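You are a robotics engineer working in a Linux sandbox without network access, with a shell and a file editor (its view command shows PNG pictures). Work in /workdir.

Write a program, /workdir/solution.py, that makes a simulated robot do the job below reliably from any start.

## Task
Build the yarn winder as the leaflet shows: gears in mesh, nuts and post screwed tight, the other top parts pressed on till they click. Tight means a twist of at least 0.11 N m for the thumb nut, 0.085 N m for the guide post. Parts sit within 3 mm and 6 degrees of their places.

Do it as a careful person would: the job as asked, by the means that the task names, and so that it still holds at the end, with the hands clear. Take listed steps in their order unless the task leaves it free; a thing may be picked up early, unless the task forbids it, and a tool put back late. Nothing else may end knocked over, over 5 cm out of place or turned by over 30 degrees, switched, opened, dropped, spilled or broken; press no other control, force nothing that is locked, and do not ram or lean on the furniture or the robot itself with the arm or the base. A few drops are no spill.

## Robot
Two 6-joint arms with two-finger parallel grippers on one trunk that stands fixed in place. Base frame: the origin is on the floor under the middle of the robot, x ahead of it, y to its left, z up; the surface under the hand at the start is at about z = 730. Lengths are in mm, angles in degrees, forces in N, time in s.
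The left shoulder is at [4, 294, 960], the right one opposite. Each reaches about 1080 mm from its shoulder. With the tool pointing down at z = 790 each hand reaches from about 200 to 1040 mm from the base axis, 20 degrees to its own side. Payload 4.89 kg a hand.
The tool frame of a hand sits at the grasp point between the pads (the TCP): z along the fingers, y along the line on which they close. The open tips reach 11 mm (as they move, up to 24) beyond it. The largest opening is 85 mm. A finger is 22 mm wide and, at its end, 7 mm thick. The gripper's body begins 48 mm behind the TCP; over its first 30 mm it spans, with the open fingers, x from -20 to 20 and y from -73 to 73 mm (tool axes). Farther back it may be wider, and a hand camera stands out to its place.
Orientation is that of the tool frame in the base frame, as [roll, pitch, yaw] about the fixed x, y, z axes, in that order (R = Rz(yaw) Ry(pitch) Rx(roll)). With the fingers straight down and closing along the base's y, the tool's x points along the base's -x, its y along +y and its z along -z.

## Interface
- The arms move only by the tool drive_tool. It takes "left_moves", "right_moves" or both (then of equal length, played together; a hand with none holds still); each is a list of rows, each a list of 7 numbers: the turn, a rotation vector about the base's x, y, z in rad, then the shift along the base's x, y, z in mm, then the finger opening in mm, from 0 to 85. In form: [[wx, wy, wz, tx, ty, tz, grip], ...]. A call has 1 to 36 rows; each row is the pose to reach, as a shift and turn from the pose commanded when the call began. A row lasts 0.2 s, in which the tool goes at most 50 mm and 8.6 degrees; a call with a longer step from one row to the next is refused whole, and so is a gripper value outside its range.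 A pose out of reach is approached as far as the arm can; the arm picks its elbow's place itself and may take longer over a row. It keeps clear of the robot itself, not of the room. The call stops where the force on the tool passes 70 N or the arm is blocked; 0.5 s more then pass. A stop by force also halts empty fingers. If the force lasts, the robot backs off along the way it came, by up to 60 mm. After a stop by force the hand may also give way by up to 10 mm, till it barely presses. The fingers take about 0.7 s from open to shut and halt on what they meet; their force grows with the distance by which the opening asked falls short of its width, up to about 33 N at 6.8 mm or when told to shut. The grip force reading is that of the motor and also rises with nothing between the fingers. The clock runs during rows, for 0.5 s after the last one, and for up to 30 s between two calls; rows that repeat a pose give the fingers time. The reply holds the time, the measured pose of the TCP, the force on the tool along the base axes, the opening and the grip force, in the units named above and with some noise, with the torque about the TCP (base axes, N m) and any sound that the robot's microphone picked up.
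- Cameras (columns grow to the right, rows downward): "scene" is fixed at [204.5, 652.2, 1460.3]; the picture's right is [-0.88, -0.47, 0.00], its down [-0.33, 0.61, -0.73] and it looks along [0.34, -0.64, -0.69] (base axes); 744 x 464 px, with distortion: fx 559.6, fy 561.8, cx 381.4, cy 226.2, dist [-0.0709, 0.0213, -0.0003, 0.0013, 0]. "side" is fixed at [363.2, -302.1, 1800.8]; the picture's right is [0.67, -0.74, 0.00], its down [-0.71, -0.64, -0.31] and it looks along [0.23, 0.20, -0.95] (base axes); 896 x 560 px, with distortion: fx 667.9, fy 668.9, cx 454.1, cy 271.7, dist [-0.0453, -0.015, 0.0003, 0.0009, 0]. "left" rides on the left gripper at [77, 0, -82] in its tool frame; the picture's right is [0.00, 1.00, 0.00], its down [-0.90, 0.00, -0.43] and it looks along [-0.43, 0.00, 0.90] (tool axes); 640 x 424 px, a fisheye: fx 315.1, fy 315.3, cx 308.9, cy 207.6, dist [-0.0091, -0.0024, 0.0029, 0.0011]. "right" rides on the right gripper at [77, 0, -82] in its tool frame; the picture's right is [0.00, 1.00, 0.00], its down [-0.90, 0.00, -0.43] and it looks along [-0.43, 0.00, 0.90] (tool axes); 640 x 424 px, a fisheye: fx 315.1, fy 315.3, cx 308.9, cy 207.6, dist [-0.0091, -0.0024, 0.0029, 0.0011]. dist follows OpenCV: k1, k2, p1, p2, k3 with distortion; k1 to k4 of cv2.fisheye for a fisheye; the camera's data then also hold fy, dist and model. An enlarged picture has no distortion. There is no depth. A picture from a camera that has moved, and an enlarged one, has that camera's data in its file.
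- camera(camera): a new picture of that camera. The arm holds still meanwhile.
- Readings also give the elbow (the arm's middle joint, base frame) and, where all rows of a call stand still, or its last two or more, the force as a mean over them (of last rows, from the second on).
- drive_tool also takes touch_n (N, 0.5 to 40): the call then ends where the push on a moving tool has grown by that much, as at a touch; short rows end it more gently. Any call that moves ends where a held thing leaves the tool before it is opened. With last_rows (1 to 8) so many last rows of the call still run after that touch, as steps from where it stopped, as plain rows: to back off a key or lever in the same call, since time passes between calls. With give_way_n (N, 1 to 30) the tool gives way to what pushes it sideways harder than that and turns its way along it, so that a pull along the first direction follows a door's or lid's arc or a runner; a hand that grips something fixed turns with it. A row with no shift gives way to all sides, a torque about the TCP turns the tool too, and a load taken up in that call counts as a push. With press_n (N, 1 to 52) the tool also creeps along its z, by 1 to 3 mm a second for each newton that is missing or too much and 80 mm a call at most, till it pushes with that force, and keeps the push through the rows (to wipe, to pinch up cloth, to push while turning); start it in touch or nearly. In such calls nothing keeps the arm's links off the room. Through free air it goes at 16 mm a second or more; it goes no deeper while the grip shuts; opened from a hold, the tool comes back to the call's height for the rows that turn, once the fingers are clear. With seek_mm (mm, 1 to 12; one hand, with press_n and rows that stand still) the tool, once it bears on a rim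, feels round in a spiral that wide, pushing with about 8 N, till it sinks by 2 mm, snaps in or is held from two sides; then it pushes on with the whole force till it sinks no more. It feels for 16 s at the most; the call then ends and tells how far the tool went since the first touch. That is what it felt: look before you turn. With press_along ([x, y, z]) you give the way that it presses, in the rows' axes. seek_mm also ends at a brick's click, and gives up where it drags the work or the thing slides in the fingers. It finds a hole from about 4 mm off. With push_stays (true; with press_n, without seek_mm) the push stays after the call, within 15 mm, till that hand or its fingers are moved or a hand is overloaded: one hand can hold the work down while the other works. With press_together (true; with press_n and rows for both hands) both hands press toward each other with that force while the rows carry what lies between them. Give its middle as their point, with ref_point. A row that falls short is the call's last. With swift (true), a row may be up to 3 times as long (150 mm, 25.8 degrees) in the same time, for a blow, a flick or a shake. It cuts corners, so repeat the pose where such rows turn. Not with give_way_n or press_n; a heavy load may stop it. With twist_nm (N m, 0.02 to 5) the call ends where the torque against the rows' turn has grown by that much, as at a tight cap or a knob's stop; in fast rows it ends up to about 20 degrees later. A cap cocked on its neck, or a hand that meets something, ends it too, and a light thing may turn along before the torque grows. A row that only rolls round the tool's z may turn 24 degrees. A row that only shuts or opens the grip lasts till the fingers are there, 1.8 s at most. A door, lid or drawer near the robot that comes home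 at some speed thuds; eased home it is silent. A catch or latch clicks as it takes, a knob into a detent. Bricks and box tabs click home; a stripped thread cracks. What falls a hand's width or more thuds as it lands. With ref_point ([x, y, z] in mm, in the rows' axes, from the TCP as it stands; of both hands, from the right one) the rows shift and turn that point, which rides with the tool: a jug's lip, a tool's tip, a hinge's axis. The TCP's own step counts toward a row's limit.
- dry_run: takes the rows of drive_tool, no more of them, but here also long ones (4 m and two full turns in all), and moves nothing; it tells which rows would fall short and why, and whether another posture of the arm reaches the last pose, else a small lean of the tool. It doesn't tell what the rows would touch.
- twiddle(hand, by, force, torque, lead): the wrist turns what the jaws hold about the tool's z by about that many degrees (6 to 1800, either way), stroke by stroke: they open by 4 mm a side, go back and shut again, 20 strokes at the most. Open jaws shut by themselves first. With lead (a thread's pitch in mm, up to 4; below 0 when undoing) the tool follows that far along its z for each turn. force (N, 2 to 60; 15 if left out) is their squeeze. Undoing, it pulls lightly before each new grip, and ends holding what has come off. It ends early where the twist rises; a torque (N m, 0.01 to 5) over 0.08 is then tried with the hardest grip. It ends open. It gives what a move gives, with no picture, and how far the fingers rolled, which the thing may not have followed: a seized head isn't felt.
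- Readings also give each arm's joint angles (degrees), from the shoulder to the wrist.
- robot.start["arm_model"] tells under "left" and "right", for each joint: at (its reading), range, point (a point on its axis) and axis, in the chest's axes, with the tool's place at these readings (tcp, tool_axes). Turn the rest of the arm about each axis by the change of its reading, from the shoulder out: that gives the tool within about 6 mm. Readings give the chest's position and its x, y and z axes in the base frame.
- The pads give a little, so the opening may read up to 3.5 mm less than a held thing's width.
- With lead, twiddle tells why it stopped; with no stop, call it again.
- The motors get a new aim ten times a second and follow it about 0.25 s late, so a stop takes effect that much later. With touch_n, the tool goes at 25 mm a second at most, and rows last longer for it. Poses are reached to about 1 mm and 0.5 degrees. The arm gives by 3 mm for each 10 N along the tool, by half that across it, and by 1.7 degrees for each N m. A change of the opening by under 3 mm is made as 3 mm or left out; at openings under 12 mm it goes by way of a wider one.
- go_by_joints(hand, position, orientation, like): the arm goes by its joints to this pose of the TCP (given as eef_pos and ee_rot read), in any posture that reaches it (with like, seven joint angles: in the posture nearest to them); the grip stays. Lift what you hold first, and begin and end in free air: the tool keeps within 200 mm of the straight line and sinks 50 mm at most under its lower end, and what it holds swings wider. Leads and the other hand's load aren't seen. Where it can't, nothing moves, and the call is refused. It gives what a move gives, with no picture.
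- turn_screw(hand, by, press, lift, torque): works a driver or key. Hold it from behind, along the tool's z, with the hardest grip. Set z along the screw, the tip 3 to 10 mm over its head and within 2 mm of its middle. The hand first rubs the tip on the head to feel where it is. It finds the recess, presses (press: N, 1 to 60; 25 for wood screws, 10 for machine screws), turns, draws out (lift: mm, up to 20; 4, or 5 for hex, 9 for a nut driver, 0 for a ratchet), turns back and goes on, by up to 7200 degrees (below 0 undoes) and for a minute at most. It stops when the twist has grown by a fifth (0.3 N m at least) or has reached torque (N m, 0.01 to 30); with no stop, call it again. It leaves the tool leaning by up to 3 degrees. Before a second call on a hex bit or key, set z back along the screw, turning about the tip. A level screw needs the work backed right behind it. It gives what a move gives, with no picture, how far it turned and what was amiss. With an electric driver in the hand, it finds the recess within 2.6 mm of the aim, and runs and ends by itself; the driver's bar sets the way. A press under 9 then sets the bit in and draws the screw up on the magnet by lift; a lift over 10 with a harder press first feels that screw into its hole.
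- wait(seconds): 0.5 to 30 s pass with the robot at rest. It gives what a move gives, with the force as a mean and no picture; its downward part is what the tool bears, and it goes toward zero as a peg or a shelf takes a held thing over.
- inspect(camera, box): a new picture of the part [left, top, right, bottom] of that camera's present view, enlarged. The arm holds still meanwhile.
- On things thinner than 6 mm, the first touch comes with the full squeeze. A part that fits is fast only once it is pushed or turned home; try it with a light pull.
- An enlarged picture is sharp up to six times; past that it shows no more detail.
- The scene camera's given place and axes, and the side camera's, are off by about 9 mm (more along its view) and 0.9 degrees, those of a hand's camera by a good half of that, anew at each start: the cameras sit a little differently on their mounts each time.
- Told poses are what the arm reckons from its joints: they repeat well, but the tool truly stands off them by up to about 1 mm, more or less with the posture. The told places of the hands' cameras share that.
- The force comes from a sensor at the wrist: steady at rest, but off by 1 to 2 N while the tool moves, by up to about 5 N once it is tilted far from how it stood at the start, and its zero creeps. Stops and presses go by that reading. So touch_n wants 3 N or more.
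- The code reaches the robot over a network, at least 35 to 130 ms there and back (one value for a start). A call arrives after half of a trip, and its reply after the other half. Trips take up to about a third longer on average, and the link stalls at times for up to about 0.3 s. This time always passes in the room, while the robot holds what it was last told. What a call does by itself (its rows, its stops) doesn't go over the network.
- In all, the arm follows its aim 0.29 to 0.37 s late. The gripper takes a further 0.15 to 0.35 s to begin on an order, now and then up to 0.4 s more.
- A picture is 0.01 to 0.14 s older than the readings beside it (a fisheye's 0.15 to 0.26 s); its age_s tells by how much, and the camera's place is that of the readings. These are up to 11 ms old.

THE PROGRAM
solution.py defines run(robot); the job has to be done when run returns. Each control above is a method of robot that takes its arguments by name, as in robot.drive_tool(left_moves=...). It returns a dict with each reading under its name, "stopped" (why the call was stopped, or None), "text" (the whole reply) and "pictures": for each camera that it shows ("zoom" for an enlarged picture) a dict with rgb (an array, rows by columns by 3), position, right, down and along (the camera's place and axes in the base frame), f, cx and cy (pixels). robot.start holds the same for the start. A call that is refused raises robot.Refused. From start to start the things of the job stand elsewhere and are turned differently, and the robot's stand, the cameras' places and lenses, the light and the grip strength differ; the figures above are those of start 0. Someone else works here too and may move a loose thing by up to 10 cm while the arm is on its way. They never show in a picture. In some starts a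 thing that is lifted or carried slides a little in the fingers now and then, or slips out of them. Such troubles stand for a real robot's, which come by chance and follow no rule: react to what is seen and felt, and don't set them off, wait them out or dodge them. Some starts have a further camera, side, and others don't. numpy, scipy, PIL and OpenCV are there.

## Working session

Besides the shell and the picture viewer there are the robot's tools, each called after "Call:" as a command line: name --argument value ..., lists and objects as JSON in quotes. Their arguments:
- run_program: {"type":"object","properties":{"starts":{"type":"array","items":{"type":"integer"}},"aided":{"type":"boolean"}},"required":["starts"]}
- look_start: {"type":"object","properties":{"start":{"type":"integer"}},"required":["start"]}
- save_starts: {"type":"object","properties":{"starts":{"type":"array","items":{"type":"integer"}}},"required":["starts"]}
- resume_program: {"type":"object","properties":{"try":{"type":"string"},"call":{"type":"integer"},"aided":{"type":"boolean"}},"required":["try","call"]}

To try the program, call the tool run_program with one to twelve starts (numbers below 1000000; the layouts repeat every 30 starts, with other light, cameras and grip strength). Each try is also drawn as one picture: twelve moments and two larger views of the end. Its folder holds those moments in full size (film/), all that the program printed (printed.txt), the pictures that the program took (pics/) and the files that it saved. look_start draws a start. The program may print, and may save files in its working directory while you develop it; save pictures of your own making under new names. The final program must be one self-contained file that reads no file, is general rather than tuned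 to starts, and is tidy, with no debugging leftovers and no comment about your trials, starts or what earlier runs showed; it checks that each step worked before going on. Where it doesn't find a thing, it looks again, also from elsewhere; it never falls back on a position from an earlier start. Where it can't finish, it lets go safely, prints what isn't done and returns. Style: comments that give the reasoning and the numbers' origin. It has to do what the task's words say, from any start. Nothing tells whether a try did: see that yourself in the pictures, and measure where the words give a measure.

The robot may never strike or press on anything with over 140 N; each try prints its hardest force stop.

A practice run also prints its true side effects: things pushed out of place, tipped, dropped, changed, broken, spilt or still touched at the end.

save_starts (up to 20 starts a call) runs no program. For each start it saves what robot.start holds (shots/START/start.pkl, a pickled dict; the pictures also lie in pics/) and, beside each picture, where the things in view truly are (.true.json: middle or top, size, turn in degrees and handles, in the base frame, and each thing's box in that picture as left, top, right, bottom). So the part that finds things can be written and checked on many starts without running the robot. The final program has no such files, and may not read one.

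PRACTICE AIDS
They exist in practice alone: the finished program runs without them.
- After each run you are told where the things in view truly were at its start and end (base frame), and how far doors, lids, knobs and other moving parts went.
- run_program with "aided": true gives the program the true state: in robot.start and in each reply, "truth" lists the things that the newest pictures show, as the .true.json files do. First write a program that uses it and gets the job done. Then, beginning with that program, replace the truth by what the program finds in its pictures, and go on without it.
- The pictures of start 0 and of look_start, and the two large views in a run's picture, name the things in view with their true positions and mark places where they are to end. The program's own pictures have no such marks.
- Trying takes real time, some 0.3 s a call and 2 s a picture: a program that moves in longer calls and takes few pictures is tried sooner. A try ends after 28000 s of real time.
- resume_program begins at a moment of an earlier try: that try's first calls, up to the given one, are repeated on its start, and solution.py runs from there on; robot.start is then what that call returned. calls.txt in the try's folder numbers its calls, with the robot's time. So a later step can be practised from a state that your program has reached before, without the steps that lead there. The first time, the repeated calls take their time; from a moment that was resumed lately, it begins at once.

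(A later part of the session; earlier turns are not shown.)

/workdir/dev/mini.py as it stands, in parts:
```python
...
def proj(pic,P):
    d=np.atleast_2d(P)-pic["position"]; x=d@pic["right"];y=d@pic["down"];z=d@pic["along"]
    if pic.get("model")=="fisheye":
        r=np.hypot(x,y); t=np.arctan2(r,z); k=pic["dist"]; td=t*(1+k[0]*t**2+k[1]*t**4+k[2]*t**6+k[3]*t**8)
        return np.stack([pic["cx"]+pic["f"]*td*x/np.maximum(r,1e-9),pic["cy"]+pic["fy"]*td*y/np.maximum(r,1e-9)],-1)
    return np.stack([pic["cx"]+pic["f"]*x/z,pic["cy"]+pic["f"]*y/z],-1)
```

Call:
run_program --starts '[1]' --aided true

```text
start 1: the program ran to its end; ended at 178 s after 182 calls; force stops 0; side effects: none; picture: runs/005_start1/film.png
truly, at the start (base frame, mm): gear spacer middle [748.0, -109.0, 735.0], turned 29.0 degrees; gear spacer middle [715.0, -182.0, 735.0], turned -12.0 degrees; gear spacer middle [869.0, -218.0, 735.0], turned -67.0 degrees; large gear middle [686.0, -282.0, 745.0], turned 157.0 degrees; middle gear middle [559.0, -163.0, 741.0], turned -112.0 degrees; small gear middle [752.0, -419.0, 755.0], turned 92.0 degrees; thumb nut middle [892.0, 317.0, 736.0], turned 12.0 degrees; thumb nut middle [766.0, 230.0, 736.0], turned 95.0 degrees; thumb nut middle [815.0, 377.0, 736.0], turned -101.0 degrees; crank handle middle [478.0, -385.0, 741.0], turned 148.0 degrees; yarn platter middle [785.0, 123.0, 738.0], turned 159.0 degrees; winding cone middle [507.0, 234.0, 752.0], turned 140.0 degrees; tension spool middle [571.0, -365.0, 741.0], turned -67.0 degrees; guide post middle [517.0, 60.0, 740.0], turned -90.0 degrees; guide eye middle [622.0, 216.0, 738.0], turned 7.0 degrees; braiding bobbin middle [605.0, 467.0, 748.0], turned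 -90.0 degrees
truly, at the end (base frame, mm): gear spacer middle [748.0, -109.0, 735.0], turned 29.0 degrees; gear spacer middle [715.0, -182.0, 735.0], turned -12.0 degrees; gear spacer middle [869.0, -218.0, 735.0], turned -67.0 degrees; large gear middle [686.0, -282.0, 745.0], turned 157.0 degrees; middle gear middle [559.0, -163.0, 741.0], turned -112.0 degrees; small gear middle [752.0, -419.0, 755.0], turned 92.0 degrees; thumb nut middle [892.0, 317.0, 736.0], turned 12.0 degrees; thumb nut middle [766.0, 230.0, 736.0], turned 95.0 degrees; thumb nut middle [815.0, 377.0, 736.0], turned -101.0 degrees; crank handle middle [478.0, -385.0, 741.0], turned 148.0 degrees; yarn platter middle [785.0, 123.0, 738.0], turned 159.0 degrees; winding cone middle [507.0, 234.0, 752.0], turned 140.0 degrees; tension spool middle [571.0, -365.0, 741.0], turned -67.0 degrees; guide post middle [428.0, 93.0, 740.0], turned -44.0 degrees; guide eye middle [622.0, 216.0, 738.0], turned 7.0 degrees; yarn winder leaflet middle [956.0, 27.0, 863.0], turned -90.0 degrees
 hand): the force on the tool changed by as much as was asked; the commanded pose now lies on the row's line, as far along as the tool got
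70 70.4 [430.6, 60.2, 762.4] [-0.6, 1.4, 1.0] stopped in row 4 (left hand): the force on the tool changed by as much as was asked; the commanded pose now lies on the row's line, as far along as the tool got
55 55.3 [429.8, 59.4, 763.0] [0.0, 0.7, 0.5] stopped in row 3 (left hand): the force on the tool changed by as much as was asked; the commanded pose now lies on the row's line, as far along as the tool got
40 40.0 [430.3, 60.7, 761.9] [-0.9, 0.7, 1.1] stopped in row 4 (left hand): the force on the tool changed by as much as was asked; the commanded pose now lies on the row's line, as far along as the tool got
30 30.4 [429.3, 59.8, 760.8] [-0.2, 0.7, 0.5] stopped in row 4 (left hand): the force on the tool changed by as much as was asked; the commanded pose now lies on the row's line, as far along as the tool got
20 20.4 [430.2, 60.2, 762.2] [0.1, 0.9, 0.7] stopped in row 4 (left hand): the force on the tool changed by as much as was asked; the commanded pose now lies on the row's line, as far along as the tool got
10 7.7 [430.5, 59.3, 767.7] [0.0, 0.1, 2.0] stopped in row 3 (left hand): the force on the tool changed by as much as was asked; the commanded pose now lies on the row's line, as far along as the tool got
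0 0.0 [430.0, 58.7, 769.0] [0.2, -0.1, 0.8] stopped in row 3 (left hand): the force on the tool changed by as much as was asked; the commanded pose now lies on the row's line, as far along as the tool got
clock: 109.0
left_eef_pos: [430.0, 58.7, 769.0]
left_ee_rot: [153.9, 10.5, -144.4]
left_wrist_force: [0.2, -0.1, 0.8]
left_torque: [-0.03, 0.07, 0.04]
left_gripper_width: 0.0
left_gripper_force: 22.5
left_joint angles: [37.1, 35.0, 0.0, 102.1, 114.2, 106.7, 78.6]
left_elbow: [250.0, 266.9, 1308.1]
right_eef_pos: [511.6, -384.2, 1092.4]
right_ee_rot: [-179.9, 0.0, -179.9]
right_wrist_force: [-0.1, 0.0, 0.0]
right_torque: [-0.01, -0.03, 0.01]
right_gripper_width: 85.2
right_gripper_force: 0.1
right_joint angles: [-12.6, -7.6, 0.0, 104.5, 96.9, 90.1, -12.7]
right_elbow: [6.8, -401.0, 1381.0]
left joints allow a turn about the tool's z of: [250.0, -90.0]
chest position: [0.1, 0.1, 960.1]
chest axes: [[1.0, 0.0, 0.0], [0.0, 1.0, 0.0], [0.0, 0.0, 1.0]]
stopped in row 3 (left hand): the force on the tool changed by as much as was asked; the commanded pose now lies on the row's line, as far along as the tool got
```

```bash
cd /workdir; head -3 runs/005_start1/printed.txt | cut -c1-300; python3 -c "
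import pickle,numpy as np,cv2
D=pickle.load(open('runs/005_start1/data.pkl','rb'))
P={n:p for n,s,p,*_ in D if not n.startswith('base') and 'full' not in n}
def sheet(names,f,w=4,sz=440):
    ims=[cv2.resize(P[n]['rgb'],(sz,sz),interpolation=cv2.INTER_AREA) for n in names]
    while len(ims)%w: ims.append(ims[0]*0)
    cv2.imwrite(f,np.vstack([np.hstack(ims[i:i+w]) for i in range(0,len(ims),w)])[...,::-1])
sheet(['pins_a_side','pins_b_side','pins_c_side','pins_a_top','pins_b_top','pins_c_top','cone_top','cone_end','post_end','spool_top','spool_side','handle_end'],'/tmp/a.png')
for d in D:
    if 'base' not in d[0]: print(d[0],d[5])
"
```

```text
85 86.0 [516.0, 95.8, 756.2] [-0.4, 0.7, 1.0] stopped in row 4 (left hand): the force on the tool changed by as much as was asked; the commanded pose now lies on the row's line, as far along as the tool got
70 70.4 [430.6, 60.2, 762.4] [-0.6, 1.4, 1.0] stopped in row 4 (left hand): the force on the tool changed by as much as was asked; the commanded pose now lies on the row's line, as far along as the tool got
55 55.3 [429.8, 59.4, 763.0] [0.0, 0.7, 0.5] stopped in row 3 (left hand): the force on the tool changed by as much as was asked; the commanded pose now lies on the row's line, as far along as the tool got
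pins_a_side [25.6, 38.7, 0.0, 83.0, 131.5, 86.2, 175.1]
pins_a_top [19.5, 72.4, 0.0, 9.6, 59.9, 74.2, 167.9]
pins_b_side [25.5, 29.6, 0.0, 112.3, 171.5, 95.1, 172.2]
pins_b_top [15.1, 60.6, 0.0, 31.6, 69.1, 76.0, 163.9]
pins_c_side [16.5, 28.6, 0.0, 121.3, 180.2, 90.5, 164.2]
pins_c_top [9.5, 54.7, 0.0, 46.3, 76.8, 78.4, 158.6]
cone_top [-0.9, 32.2, 0.0, 85.8, 97.9, 71.0, 175.3]
cone_side [-0.9, 32.2, 0.0, 85.8, 97.9, 71.0, 175.3]
cone_end [-1.5, 32.1, 0.0, 86.0, 98.0, 70.2, 175.5]
post_x [25.7, 29.6, 0.0, 91.8, 105.0, 114.5, 57.2]
post_end [1.7, 23.3, 0.0, 130.1, 182.9, 76.7, -40.7]
spool_top [30.6, 26.2, 0.0, 118.0, 175.1, 107.6, -175.4]
spool_side [46.3, 38.0, 0.0, 113.5, 175.1, 147.1, -135.2]
handle_end [46.3, 38.0, 0.0, 113.5, 175.1, 147.1, -135.2]
grip_0_85_full [-3.3, -2.1, 0.0, 116.3, 151.3, 43.6, -23.4]
grip_0_85 [-3.3, -2.1, 0.0, 116.3, 151.3, 43.6, -23.4]
grip_90_85_full [-3.3, -2.1, 0.0, 116.3, 151.3, 43.6, -23.4]
grip_90_85 [-3.3, -2.1, 0.0, 116.3, 151.3, 43.6, -23.4]
grip_90_30_full [-3.3, -2.1, 0.0, 116.3, 151.3, 43.6, -23.4]
grip_90_30 [-3.3, -2.1, 0.0, 116.3, 151.3, 43.6, -23.4]
grip_90_0_full [-3.3, -2.1, 0.0, 116.3, 151.3, 43.6, -23.4]
grip_90_0 [-3.3, -2.1, 0.0, 116.3, 151.3, 43.6, -23.4]
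```

View /tmp/a.png

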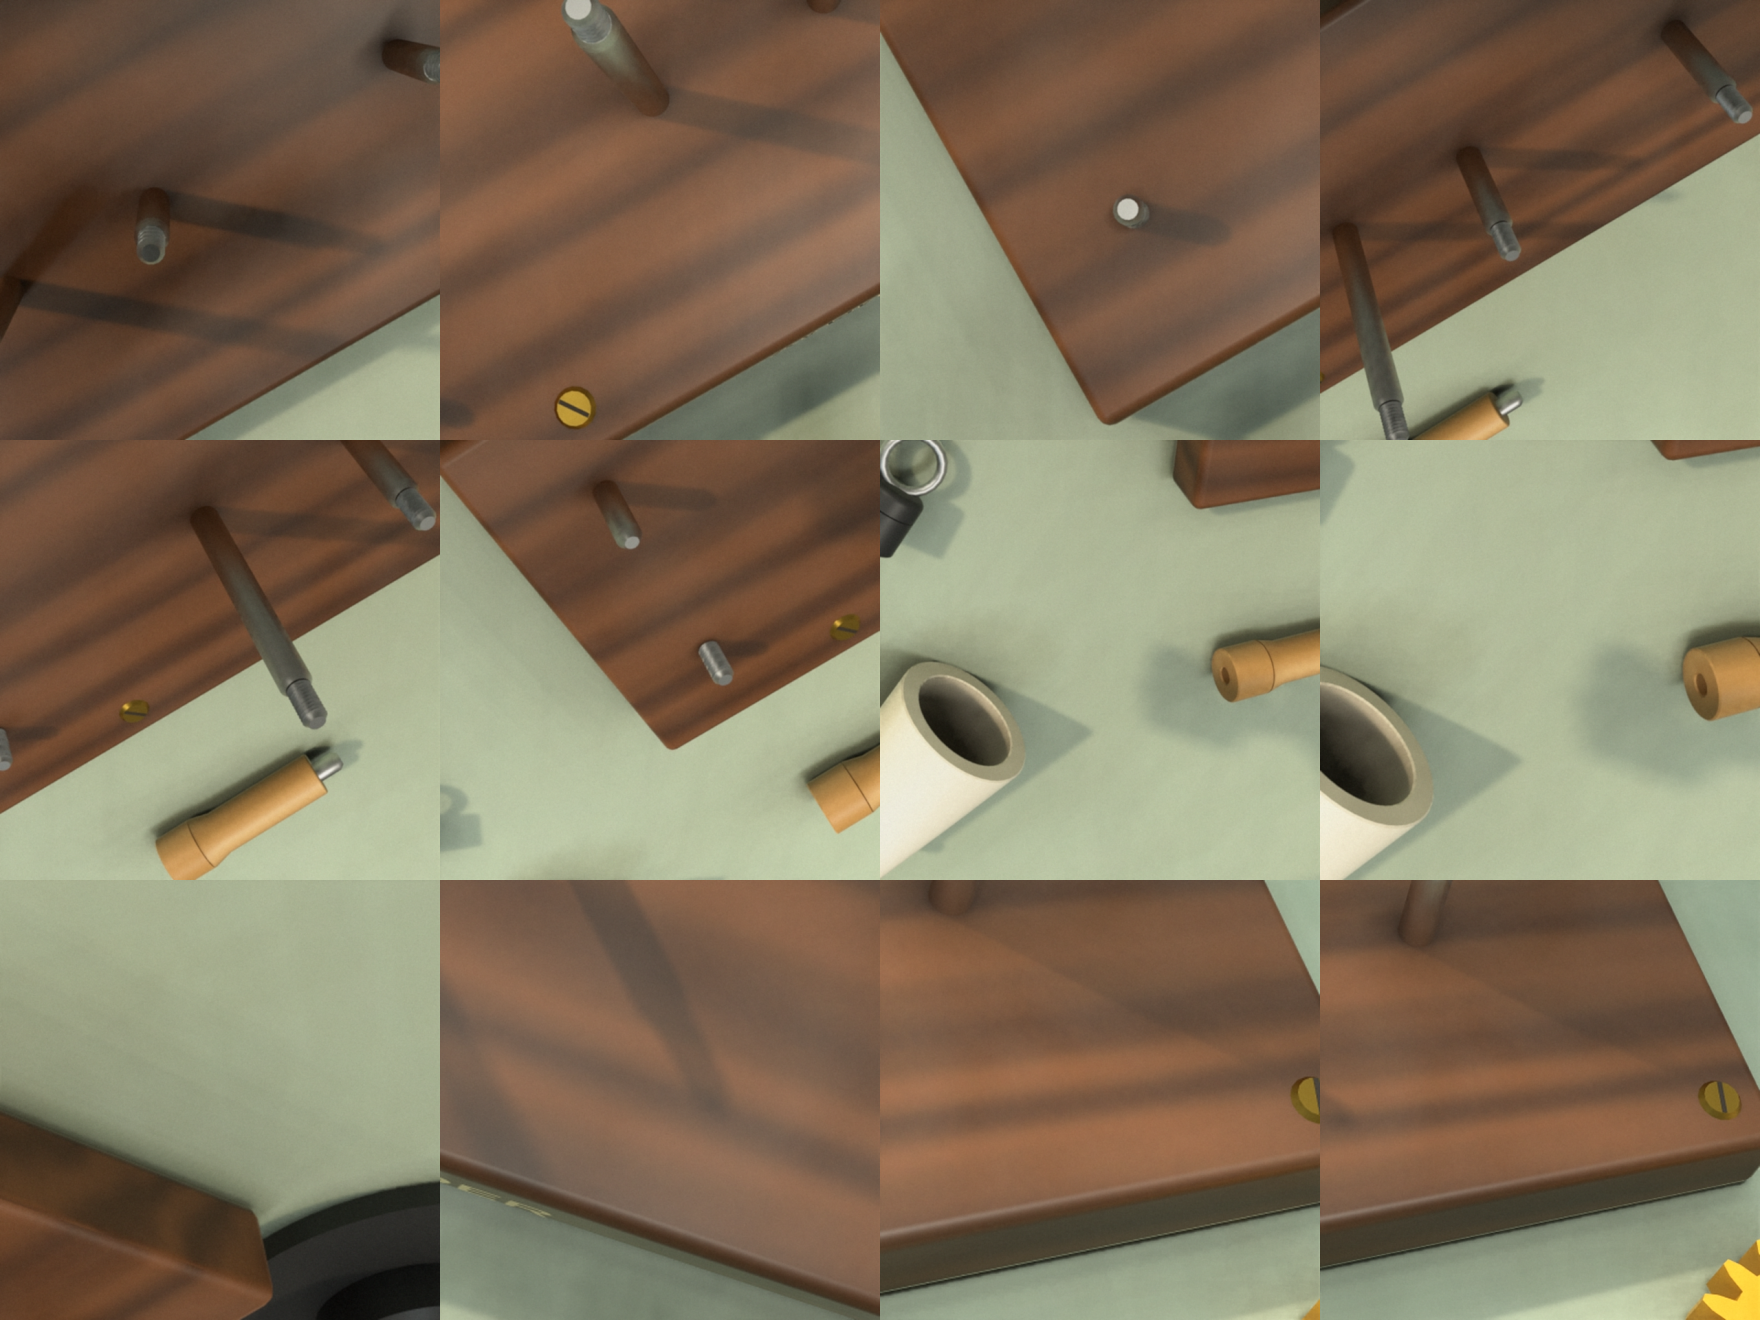

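```bash
cd /workdir; cat > dev/arm0.py <<'E'
import numpy as np, cv2, pickle
from scipy.spatial.transform import Rotation as Rot
DOWN=np.diag([-1.,1,-1]); UP=np.array([0,0,1.])
def turn(axis,deg): return Rot.from_rotvec(np.radians(deg)*np.asarray(axis,float)).as_matrix()
def Rz(a): return turn([0,0,1],a)
def Ry(a): return turn([0,1,0],a)
def Rx(a): return turn([1,0,0],a)
def ik(sign,p,R):
    z=R[:,2]; W=p-242*z-[60,420*sign,960]
    phi=np.arctan2(W[1],W[0])+sign*np.arcsin(134/np.hypot(W[0],W[1]))
    er=np.array([np.cos(phi),np.sin(phi),0]); et=np.array([-er[1],er[0],0])
    d=np.cross(z,et); d/=np.linalg.norm(d)
    W1=W-100*d; r,h=W1@er,W1[2]
    c=(r*r+h*h-425**2-392**2)/(2*425*392)
    q4=np.arccos(c); q2=np.arctan2(r,h)-np.arctan2(392*np.sin(q4),425+392*c)
    q5=q2+q4+np.arctan2(d[2],d@er)
    q6=np.arccos(-sign*z@et); psi=np.arctan2(np.cross(d,R[:,0])@z,-d@R[:,0])
    return np.degrees([-sign*phi,q2,0,q4,q5,q6,sign*psi])
def split(R):
    w=np.cross([0,0,-1.],R[:,2]); n=np.linalg.norm(w); w=w/max(n,1e-9)*np.arctan2(n,-R[2,2])
    M=Rot.from_rotvec(-w).as_matrix()@R@DOWN
    return w,np.degrees(np.arctan2(M[1,0],M[0,0]))
class Arm:
    def __init__(s,robot,side):
        s.robot,s.side=robot,side; s.sign=1 if side=="left" else -1; s.take(robot.start); s.grip=85.0
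    def take(s,r):
        s.r=r; s.q=np.array(r[s.side+"_joint angles"])
        s.p=np.array(r[s.side+"_eef_pos"]); s.R=Rot.from_euler("xyz",r[s.side+"_ee_rot"],degrees=True).as_matrix()
        return r
    def rows(s,rows,**kw):
        return s.take(s.robot.drive_tool(**{s.side+"_moves":[[float(v) for v in x] for x in rows]},**kw))
    def go(s,p,R=None,grip=None,step=40,hold=2,**kw):
        R=s.R if R is None else R; p=np.array(p,float)
        if grip is not None: s.grip=grip
        w0,y0=split(s.R); w1,y1=split(R)
        dq=s.sign*(ik(s.sign,p,R)[6]-s.q[6]); dy=y1-y0; dy+=360*round((dq-dy)/360)
        n=int(max(1,np.ceil(np.linalg.norm(p-s.p)/step),np.ceil((abs(dy)+np.degrees(np.linalg.norm(w1-w0)))/8)))
        P=[(s.p+(p-s.p)*k/n,Rot.from_rotvec(w0+(w1-w0)*k/n).as_matrix()@Rz(y0+dy*k/n)@DOWN) for k in range(1,n+1)]
        P+=[P[-1]]*hold
        for i in range(0,len(P),20):
            r=s.rows([[*Rot.from_matrix(Q@s.R.T).as_rotvec(),*(q-s.p),s.grip] for q,Q in P[i:i+20]],**kw)
            if r["stopped"]: break
        return r
CAM=np.array([77,0,-82.]); AL=np.array([-.43,0,.903])
E
cat dev/arm0.py > solution.py; cat >> solution.py <<'E'
def run(robot):
    L=Arm(robot,"left"); Rr=Arm(robot,"right"); out=[]
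    def look(A,t,R,dist,half,name,full=False):
        cam=np.array(t,float)-R@AL*dist
        p=cam-R@CAM
        A.go(p,R)
        if np.linalg.norm(A.p-p)>2: print(name,"short",A.p-p,A.r["stopped"])
        if abs(ik(A.sign,A.p,A.R)-A.q).max()>.6: print(name,(ik(A.sign,A.p,A.R)-A.q).round(1))
        if full: out.append((name+"_full",A.side,robot.camera(camera=A.side)["pictures"][A.side],A.p,A.R,A.q))
        if half: out.append((name,A.side,robot.inspect(camera=A.side,box=[309-half,207-half,309+half,207+half])["pictures"]["zoom"],A.p,A.R,A.q))
    b=np.array([662,-25,750.])
    for A in (L,Rr):
        for yaw,tilt,d,off in [(0,0,240,(-20,0)),(0,10,400,(-30,0)),(90,15,300,(-20,0)),(120,0,260,(-20,-20)),(0,25,280,(-20,0)),(-90,15,300,(-20,0)),(-120,0,260,(-20,20)),(0,-15,300,(0,0))]:
            look(A,b+[*off,0],Rz(yaw)@Ry(tilt)@DOWN,d,int(min(200,315*np.arctan(165/d))),f"base_{yaw}_{tilt}",True)
        if A is L:
            for n,t,h in [("pins_a",[662,-70,775],80),("pins_b",[662,10,785],70),("pins_c",[662,95,760],70)]:
                look(A,t,Ry(-30)@DOWN,260,h,n+"_side")
                look(A,t,Ry(25)@DOWN,260,h,n+"_top")
            A.go(A.p+[0,0,40])
            look(A,[507,234,752],Rz(50)@Ry(25.5)@DOWN,260,80,"cone_top")
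            look(A,[515,225,752],Rz(95)@Ry(-25)@DOWN,260,80,"cone_side")
            A.go(A.p+[0,0,40])
            A.go([400,-60,850],DOWN)
            for w in (85,70,55,40,30,20,10,0):
                A.go([400,-60,760],DOWN,grip=w,hold=5); e0=A.p-[400,-60,760]; A.go([400,-60,760],DOWN); e1=A.p-[400,-60,760]
                r=A.go([400,-60,735],DOWN,touch_n=4,step=1.5,hold=0)
                print(w,r["left_gripper_width"],r["left_eef_pos"],r["left_wrist_force"],e0.round(1),e1.round(1))
                A.go([400,-60,760],DOWN)
            A.go([430,60,900],DOWN,grip=85)
            A.go([480,300,1000],DOWN)
    A=Rr
    for n,t,yaw,h in [("spool",[571,-365,741],23,36)]:
        look(A,t,Rz(yaw)@Ry(25.5)@DOWN,230,h,n+"_top")
        look(A,t,Rz(yaw-60)@Ry(-20)@DOWN,230,h,n+"_side")
    look(A,[478,-385,741],Rz(-30)@Ry(-20)@DOWN,230,50,"handle_end")
    A.go([500,-380,1000],DOWN)
    A.go([600,-200,1020],DOWN)
    RL=Rz(-90)@Ry(-50)@DOWN
    RT=Rx(14.5)
    for yaw,w in [(0,85),(90,85),(90,30),(90,0)]:
        A.go([600,-200,950],RT@Rz(yaw)@DOWN,grip=w,hold=6)
        look(L,A.p-A.R[:,2]*90,RL,450,110,f"grip_{yaw}_{w}",True)
        out[-1]=out[-1]+((A.p,A.R),)
    pickle.dump(out,open("data.pkl","wb"))
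E
sed -i 's/RT=Rx(14.5)/RT=Rx(14.5)/' solution.py
```

```text
(no output)
```

Call:
run_program --starts '[1]'

```text
start 1: the program ran to its end; ended at 179 s after 127 calls; force stops 0; side effects: none; picture: runs/006_start1/film.png
truly, at the start (base frame, mm): gear spacer middle [748.0, -109.0, 735.0], turned 29.0 degrees; gear spacer middle [715.0, -182.0, 735.0], turned -12.0 degrees; gear spacer middle [869.0, -218.0, 735.0], turned -67.0 degrees; large gear middle [686.0, -282.0, 745.0], turned 157.0 degrees; middle gear middle [559.0, -163.0, 741.0], turned -112.0 degrees; small gear middle [752.0, -419.0, 755.0], turned 92.0 degrees; thumb nut middle [892.0, 317.0, 736.0], turned 12.0 degrees; thumb nut middle [766.0, 230.0, 736.0], turned 95.0 degrees; thumb nut middle [815.0, 377.0, 736.0], turned -101.0 degrees; crank handle middle [478.0, -385.0, 741.0], turned 148.0 degrees; yarn platter middle [785.0, 123.0, 738.0], turned 159.0 degrees; winding cone middle [507.0, 234.0, 752.0], turned 140.0 degrees; tension spool middle [571.0, -365.0, 741.0], turned -67.0 degrees; guide post middle [517.0, 60.0, 740.0], turned -90.0 degrees; guide eye middle [622.0, 216.0, 738.0], turned 7.0 degrees; braiding bobbin middle [605.0, 467.0, 748.0], turned -90.0 degrees
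truly, at the end (base frame, mm): gear spacer middle [748.0, -109.0, 735.0], turned 29.0 degrees; gear spacer middle [715.0, -182.0, 735.0], turned -12.0 degrees; gear spacer middle [869.0, -218.0, 735.0], turned -67.0 degrees; large gear middle [686.0, -282.0, 745.0], turned 157.0 degrees; middle gear middle [559.0, -163.0, 741.0], turned -112.0 degrees; small gear middle [752.0, -419.0, 755.0], turned 92.0 degrees; thumb nut middle [892.0, 317.0, 736.0], turned 12.0 degrees; thumb nut middle [766.0, 230.0, 736.0], turned 95.0 degrees; thumb nut middle [815.0, 377.0, 736.0], turned -101.0 degrees; crank handle middle [478.0, -385.0, 741.0], turned 148.0 degrees; yarn platter middle [785.0, 123.0, 738.0], turned 159.0 degrees; winding cone middle [507.0, 234.0, 752.0], turned 140.0 degrees; tension spool middle [571.0, -365.0, 741.0], turned -67.0 degrees; guide post middle [517.0, 60.0, 740.0], turned -90.0 degrees; guide eye middle [622.0, 216.0, 738.0], turned 7.0 degrees; yarn winder leaflet middle [956.0, 27.0, 863.0], turned -90.0 degrees
85 85.2 [400.1, -59.9, 740.4] [-0.4, 0.4, 1.1] [ 0.   0.3 -0.3] [ 0.   0.3 -0.3]
70 70.4 [399.7, -60.2, 745.6] [0.0, -0.5, 0.9] [ 0.3 -0.8  0.5] [-0.2  0.1 -0.3]
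55 55.3 [399.6, -59.8, 749.2] [0.4, -0.3, 0.7] [ 0.5  0.1 -0.1] [ 0.5  0.1 -0.1]
40 40.5 [400.1, -60.0, 752.0] [0.7, 0.3, 0.1] [ 0.2 -0.5 -0.2] [ 0.2 -0.5 -0.2]
30 30.4 [399.8, -59.9, 752.9] [0.0, -0.3, 0.6] [0.  0.2 0.7] [-0.1  0.1 -0.3]
20 20.4 [399.9, -60.2, 753.4] [0.6, 0.0, 0.6] [ 0.2 -0.1  0.1] [ 0.2 -0.1  0.1]
10 10.4 [400.0, -60.2, 753.8] [0.1, 0.2, 0.7] [-0.1  0.  -0.1] [-0.1  0.  -0.1]
0 0.0 [399.5, -59.8, 753.2] [0.1, 0.0, 0.6] [-0.1 -0.2  0. ] [0.8 0.5 0.1]
```

```bash
cd /workdir
python3 -c "
import pickle,numpy as np,cv2,sys
sys.path.insert(0,'dev')
from mini import proj
D=pickle.load(open('runs/006_start1/data.pkl','rb'))
P={d[0]:d for d in D if not d[0].startswith('base') and 'full' not in d[0]}
ims=[]
for n in ['grip_0_85','grip_90_85','grip_90_30','grip_90_0']:
    d=P[n];p,R=d[6]
    U,V=np.meshgrid(np.arange(-110,110,.5),np.arange(-260,40,.5))
    ax=R[:,0] if n=='grip_0_85' else R[:,1]
    uv=proj(d[2],(p+U[...,None]*ax+V[...,None]*R[:,2]).reshape(-1,3)).reshape(*U.shape,2).astype(np.float32)
    im=cv2.remap(d[2]['rgb'],uv[...,0],uv[...,1],1); im=(255*(im/255.)**.6).astype(np.uint8)
    for u in range(-100,101,20):
        for v in range(-240,41,20): cv2.circle(im,((u+110)*2,(v+260)*2),2 if u and v else 3,(255,0,0),-1)
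    ims.append(im)
cv2.imwrite('/tmp/a.png',np.hstack(ims)[...,::-1])
def sheet(names,f,w=4,sz=440):
    ims=[cv2.resize(P[n][2]['rgb'],(sz,sz),interpolation=cv2.INTER_AREA) for n in names]
    cv2.imwrite(f,np.vstack([np.hstack(ims[i:i+w]) for i in range(0,len(ims),w)])[...,::-1])
sheet(['pins_a_side','pins_b_side','pins_c_side','cone_top','spool_top','spool_side','handle_end','pins_c_top'],'/tmp/b.png')
"
```

```text
(no output)
```

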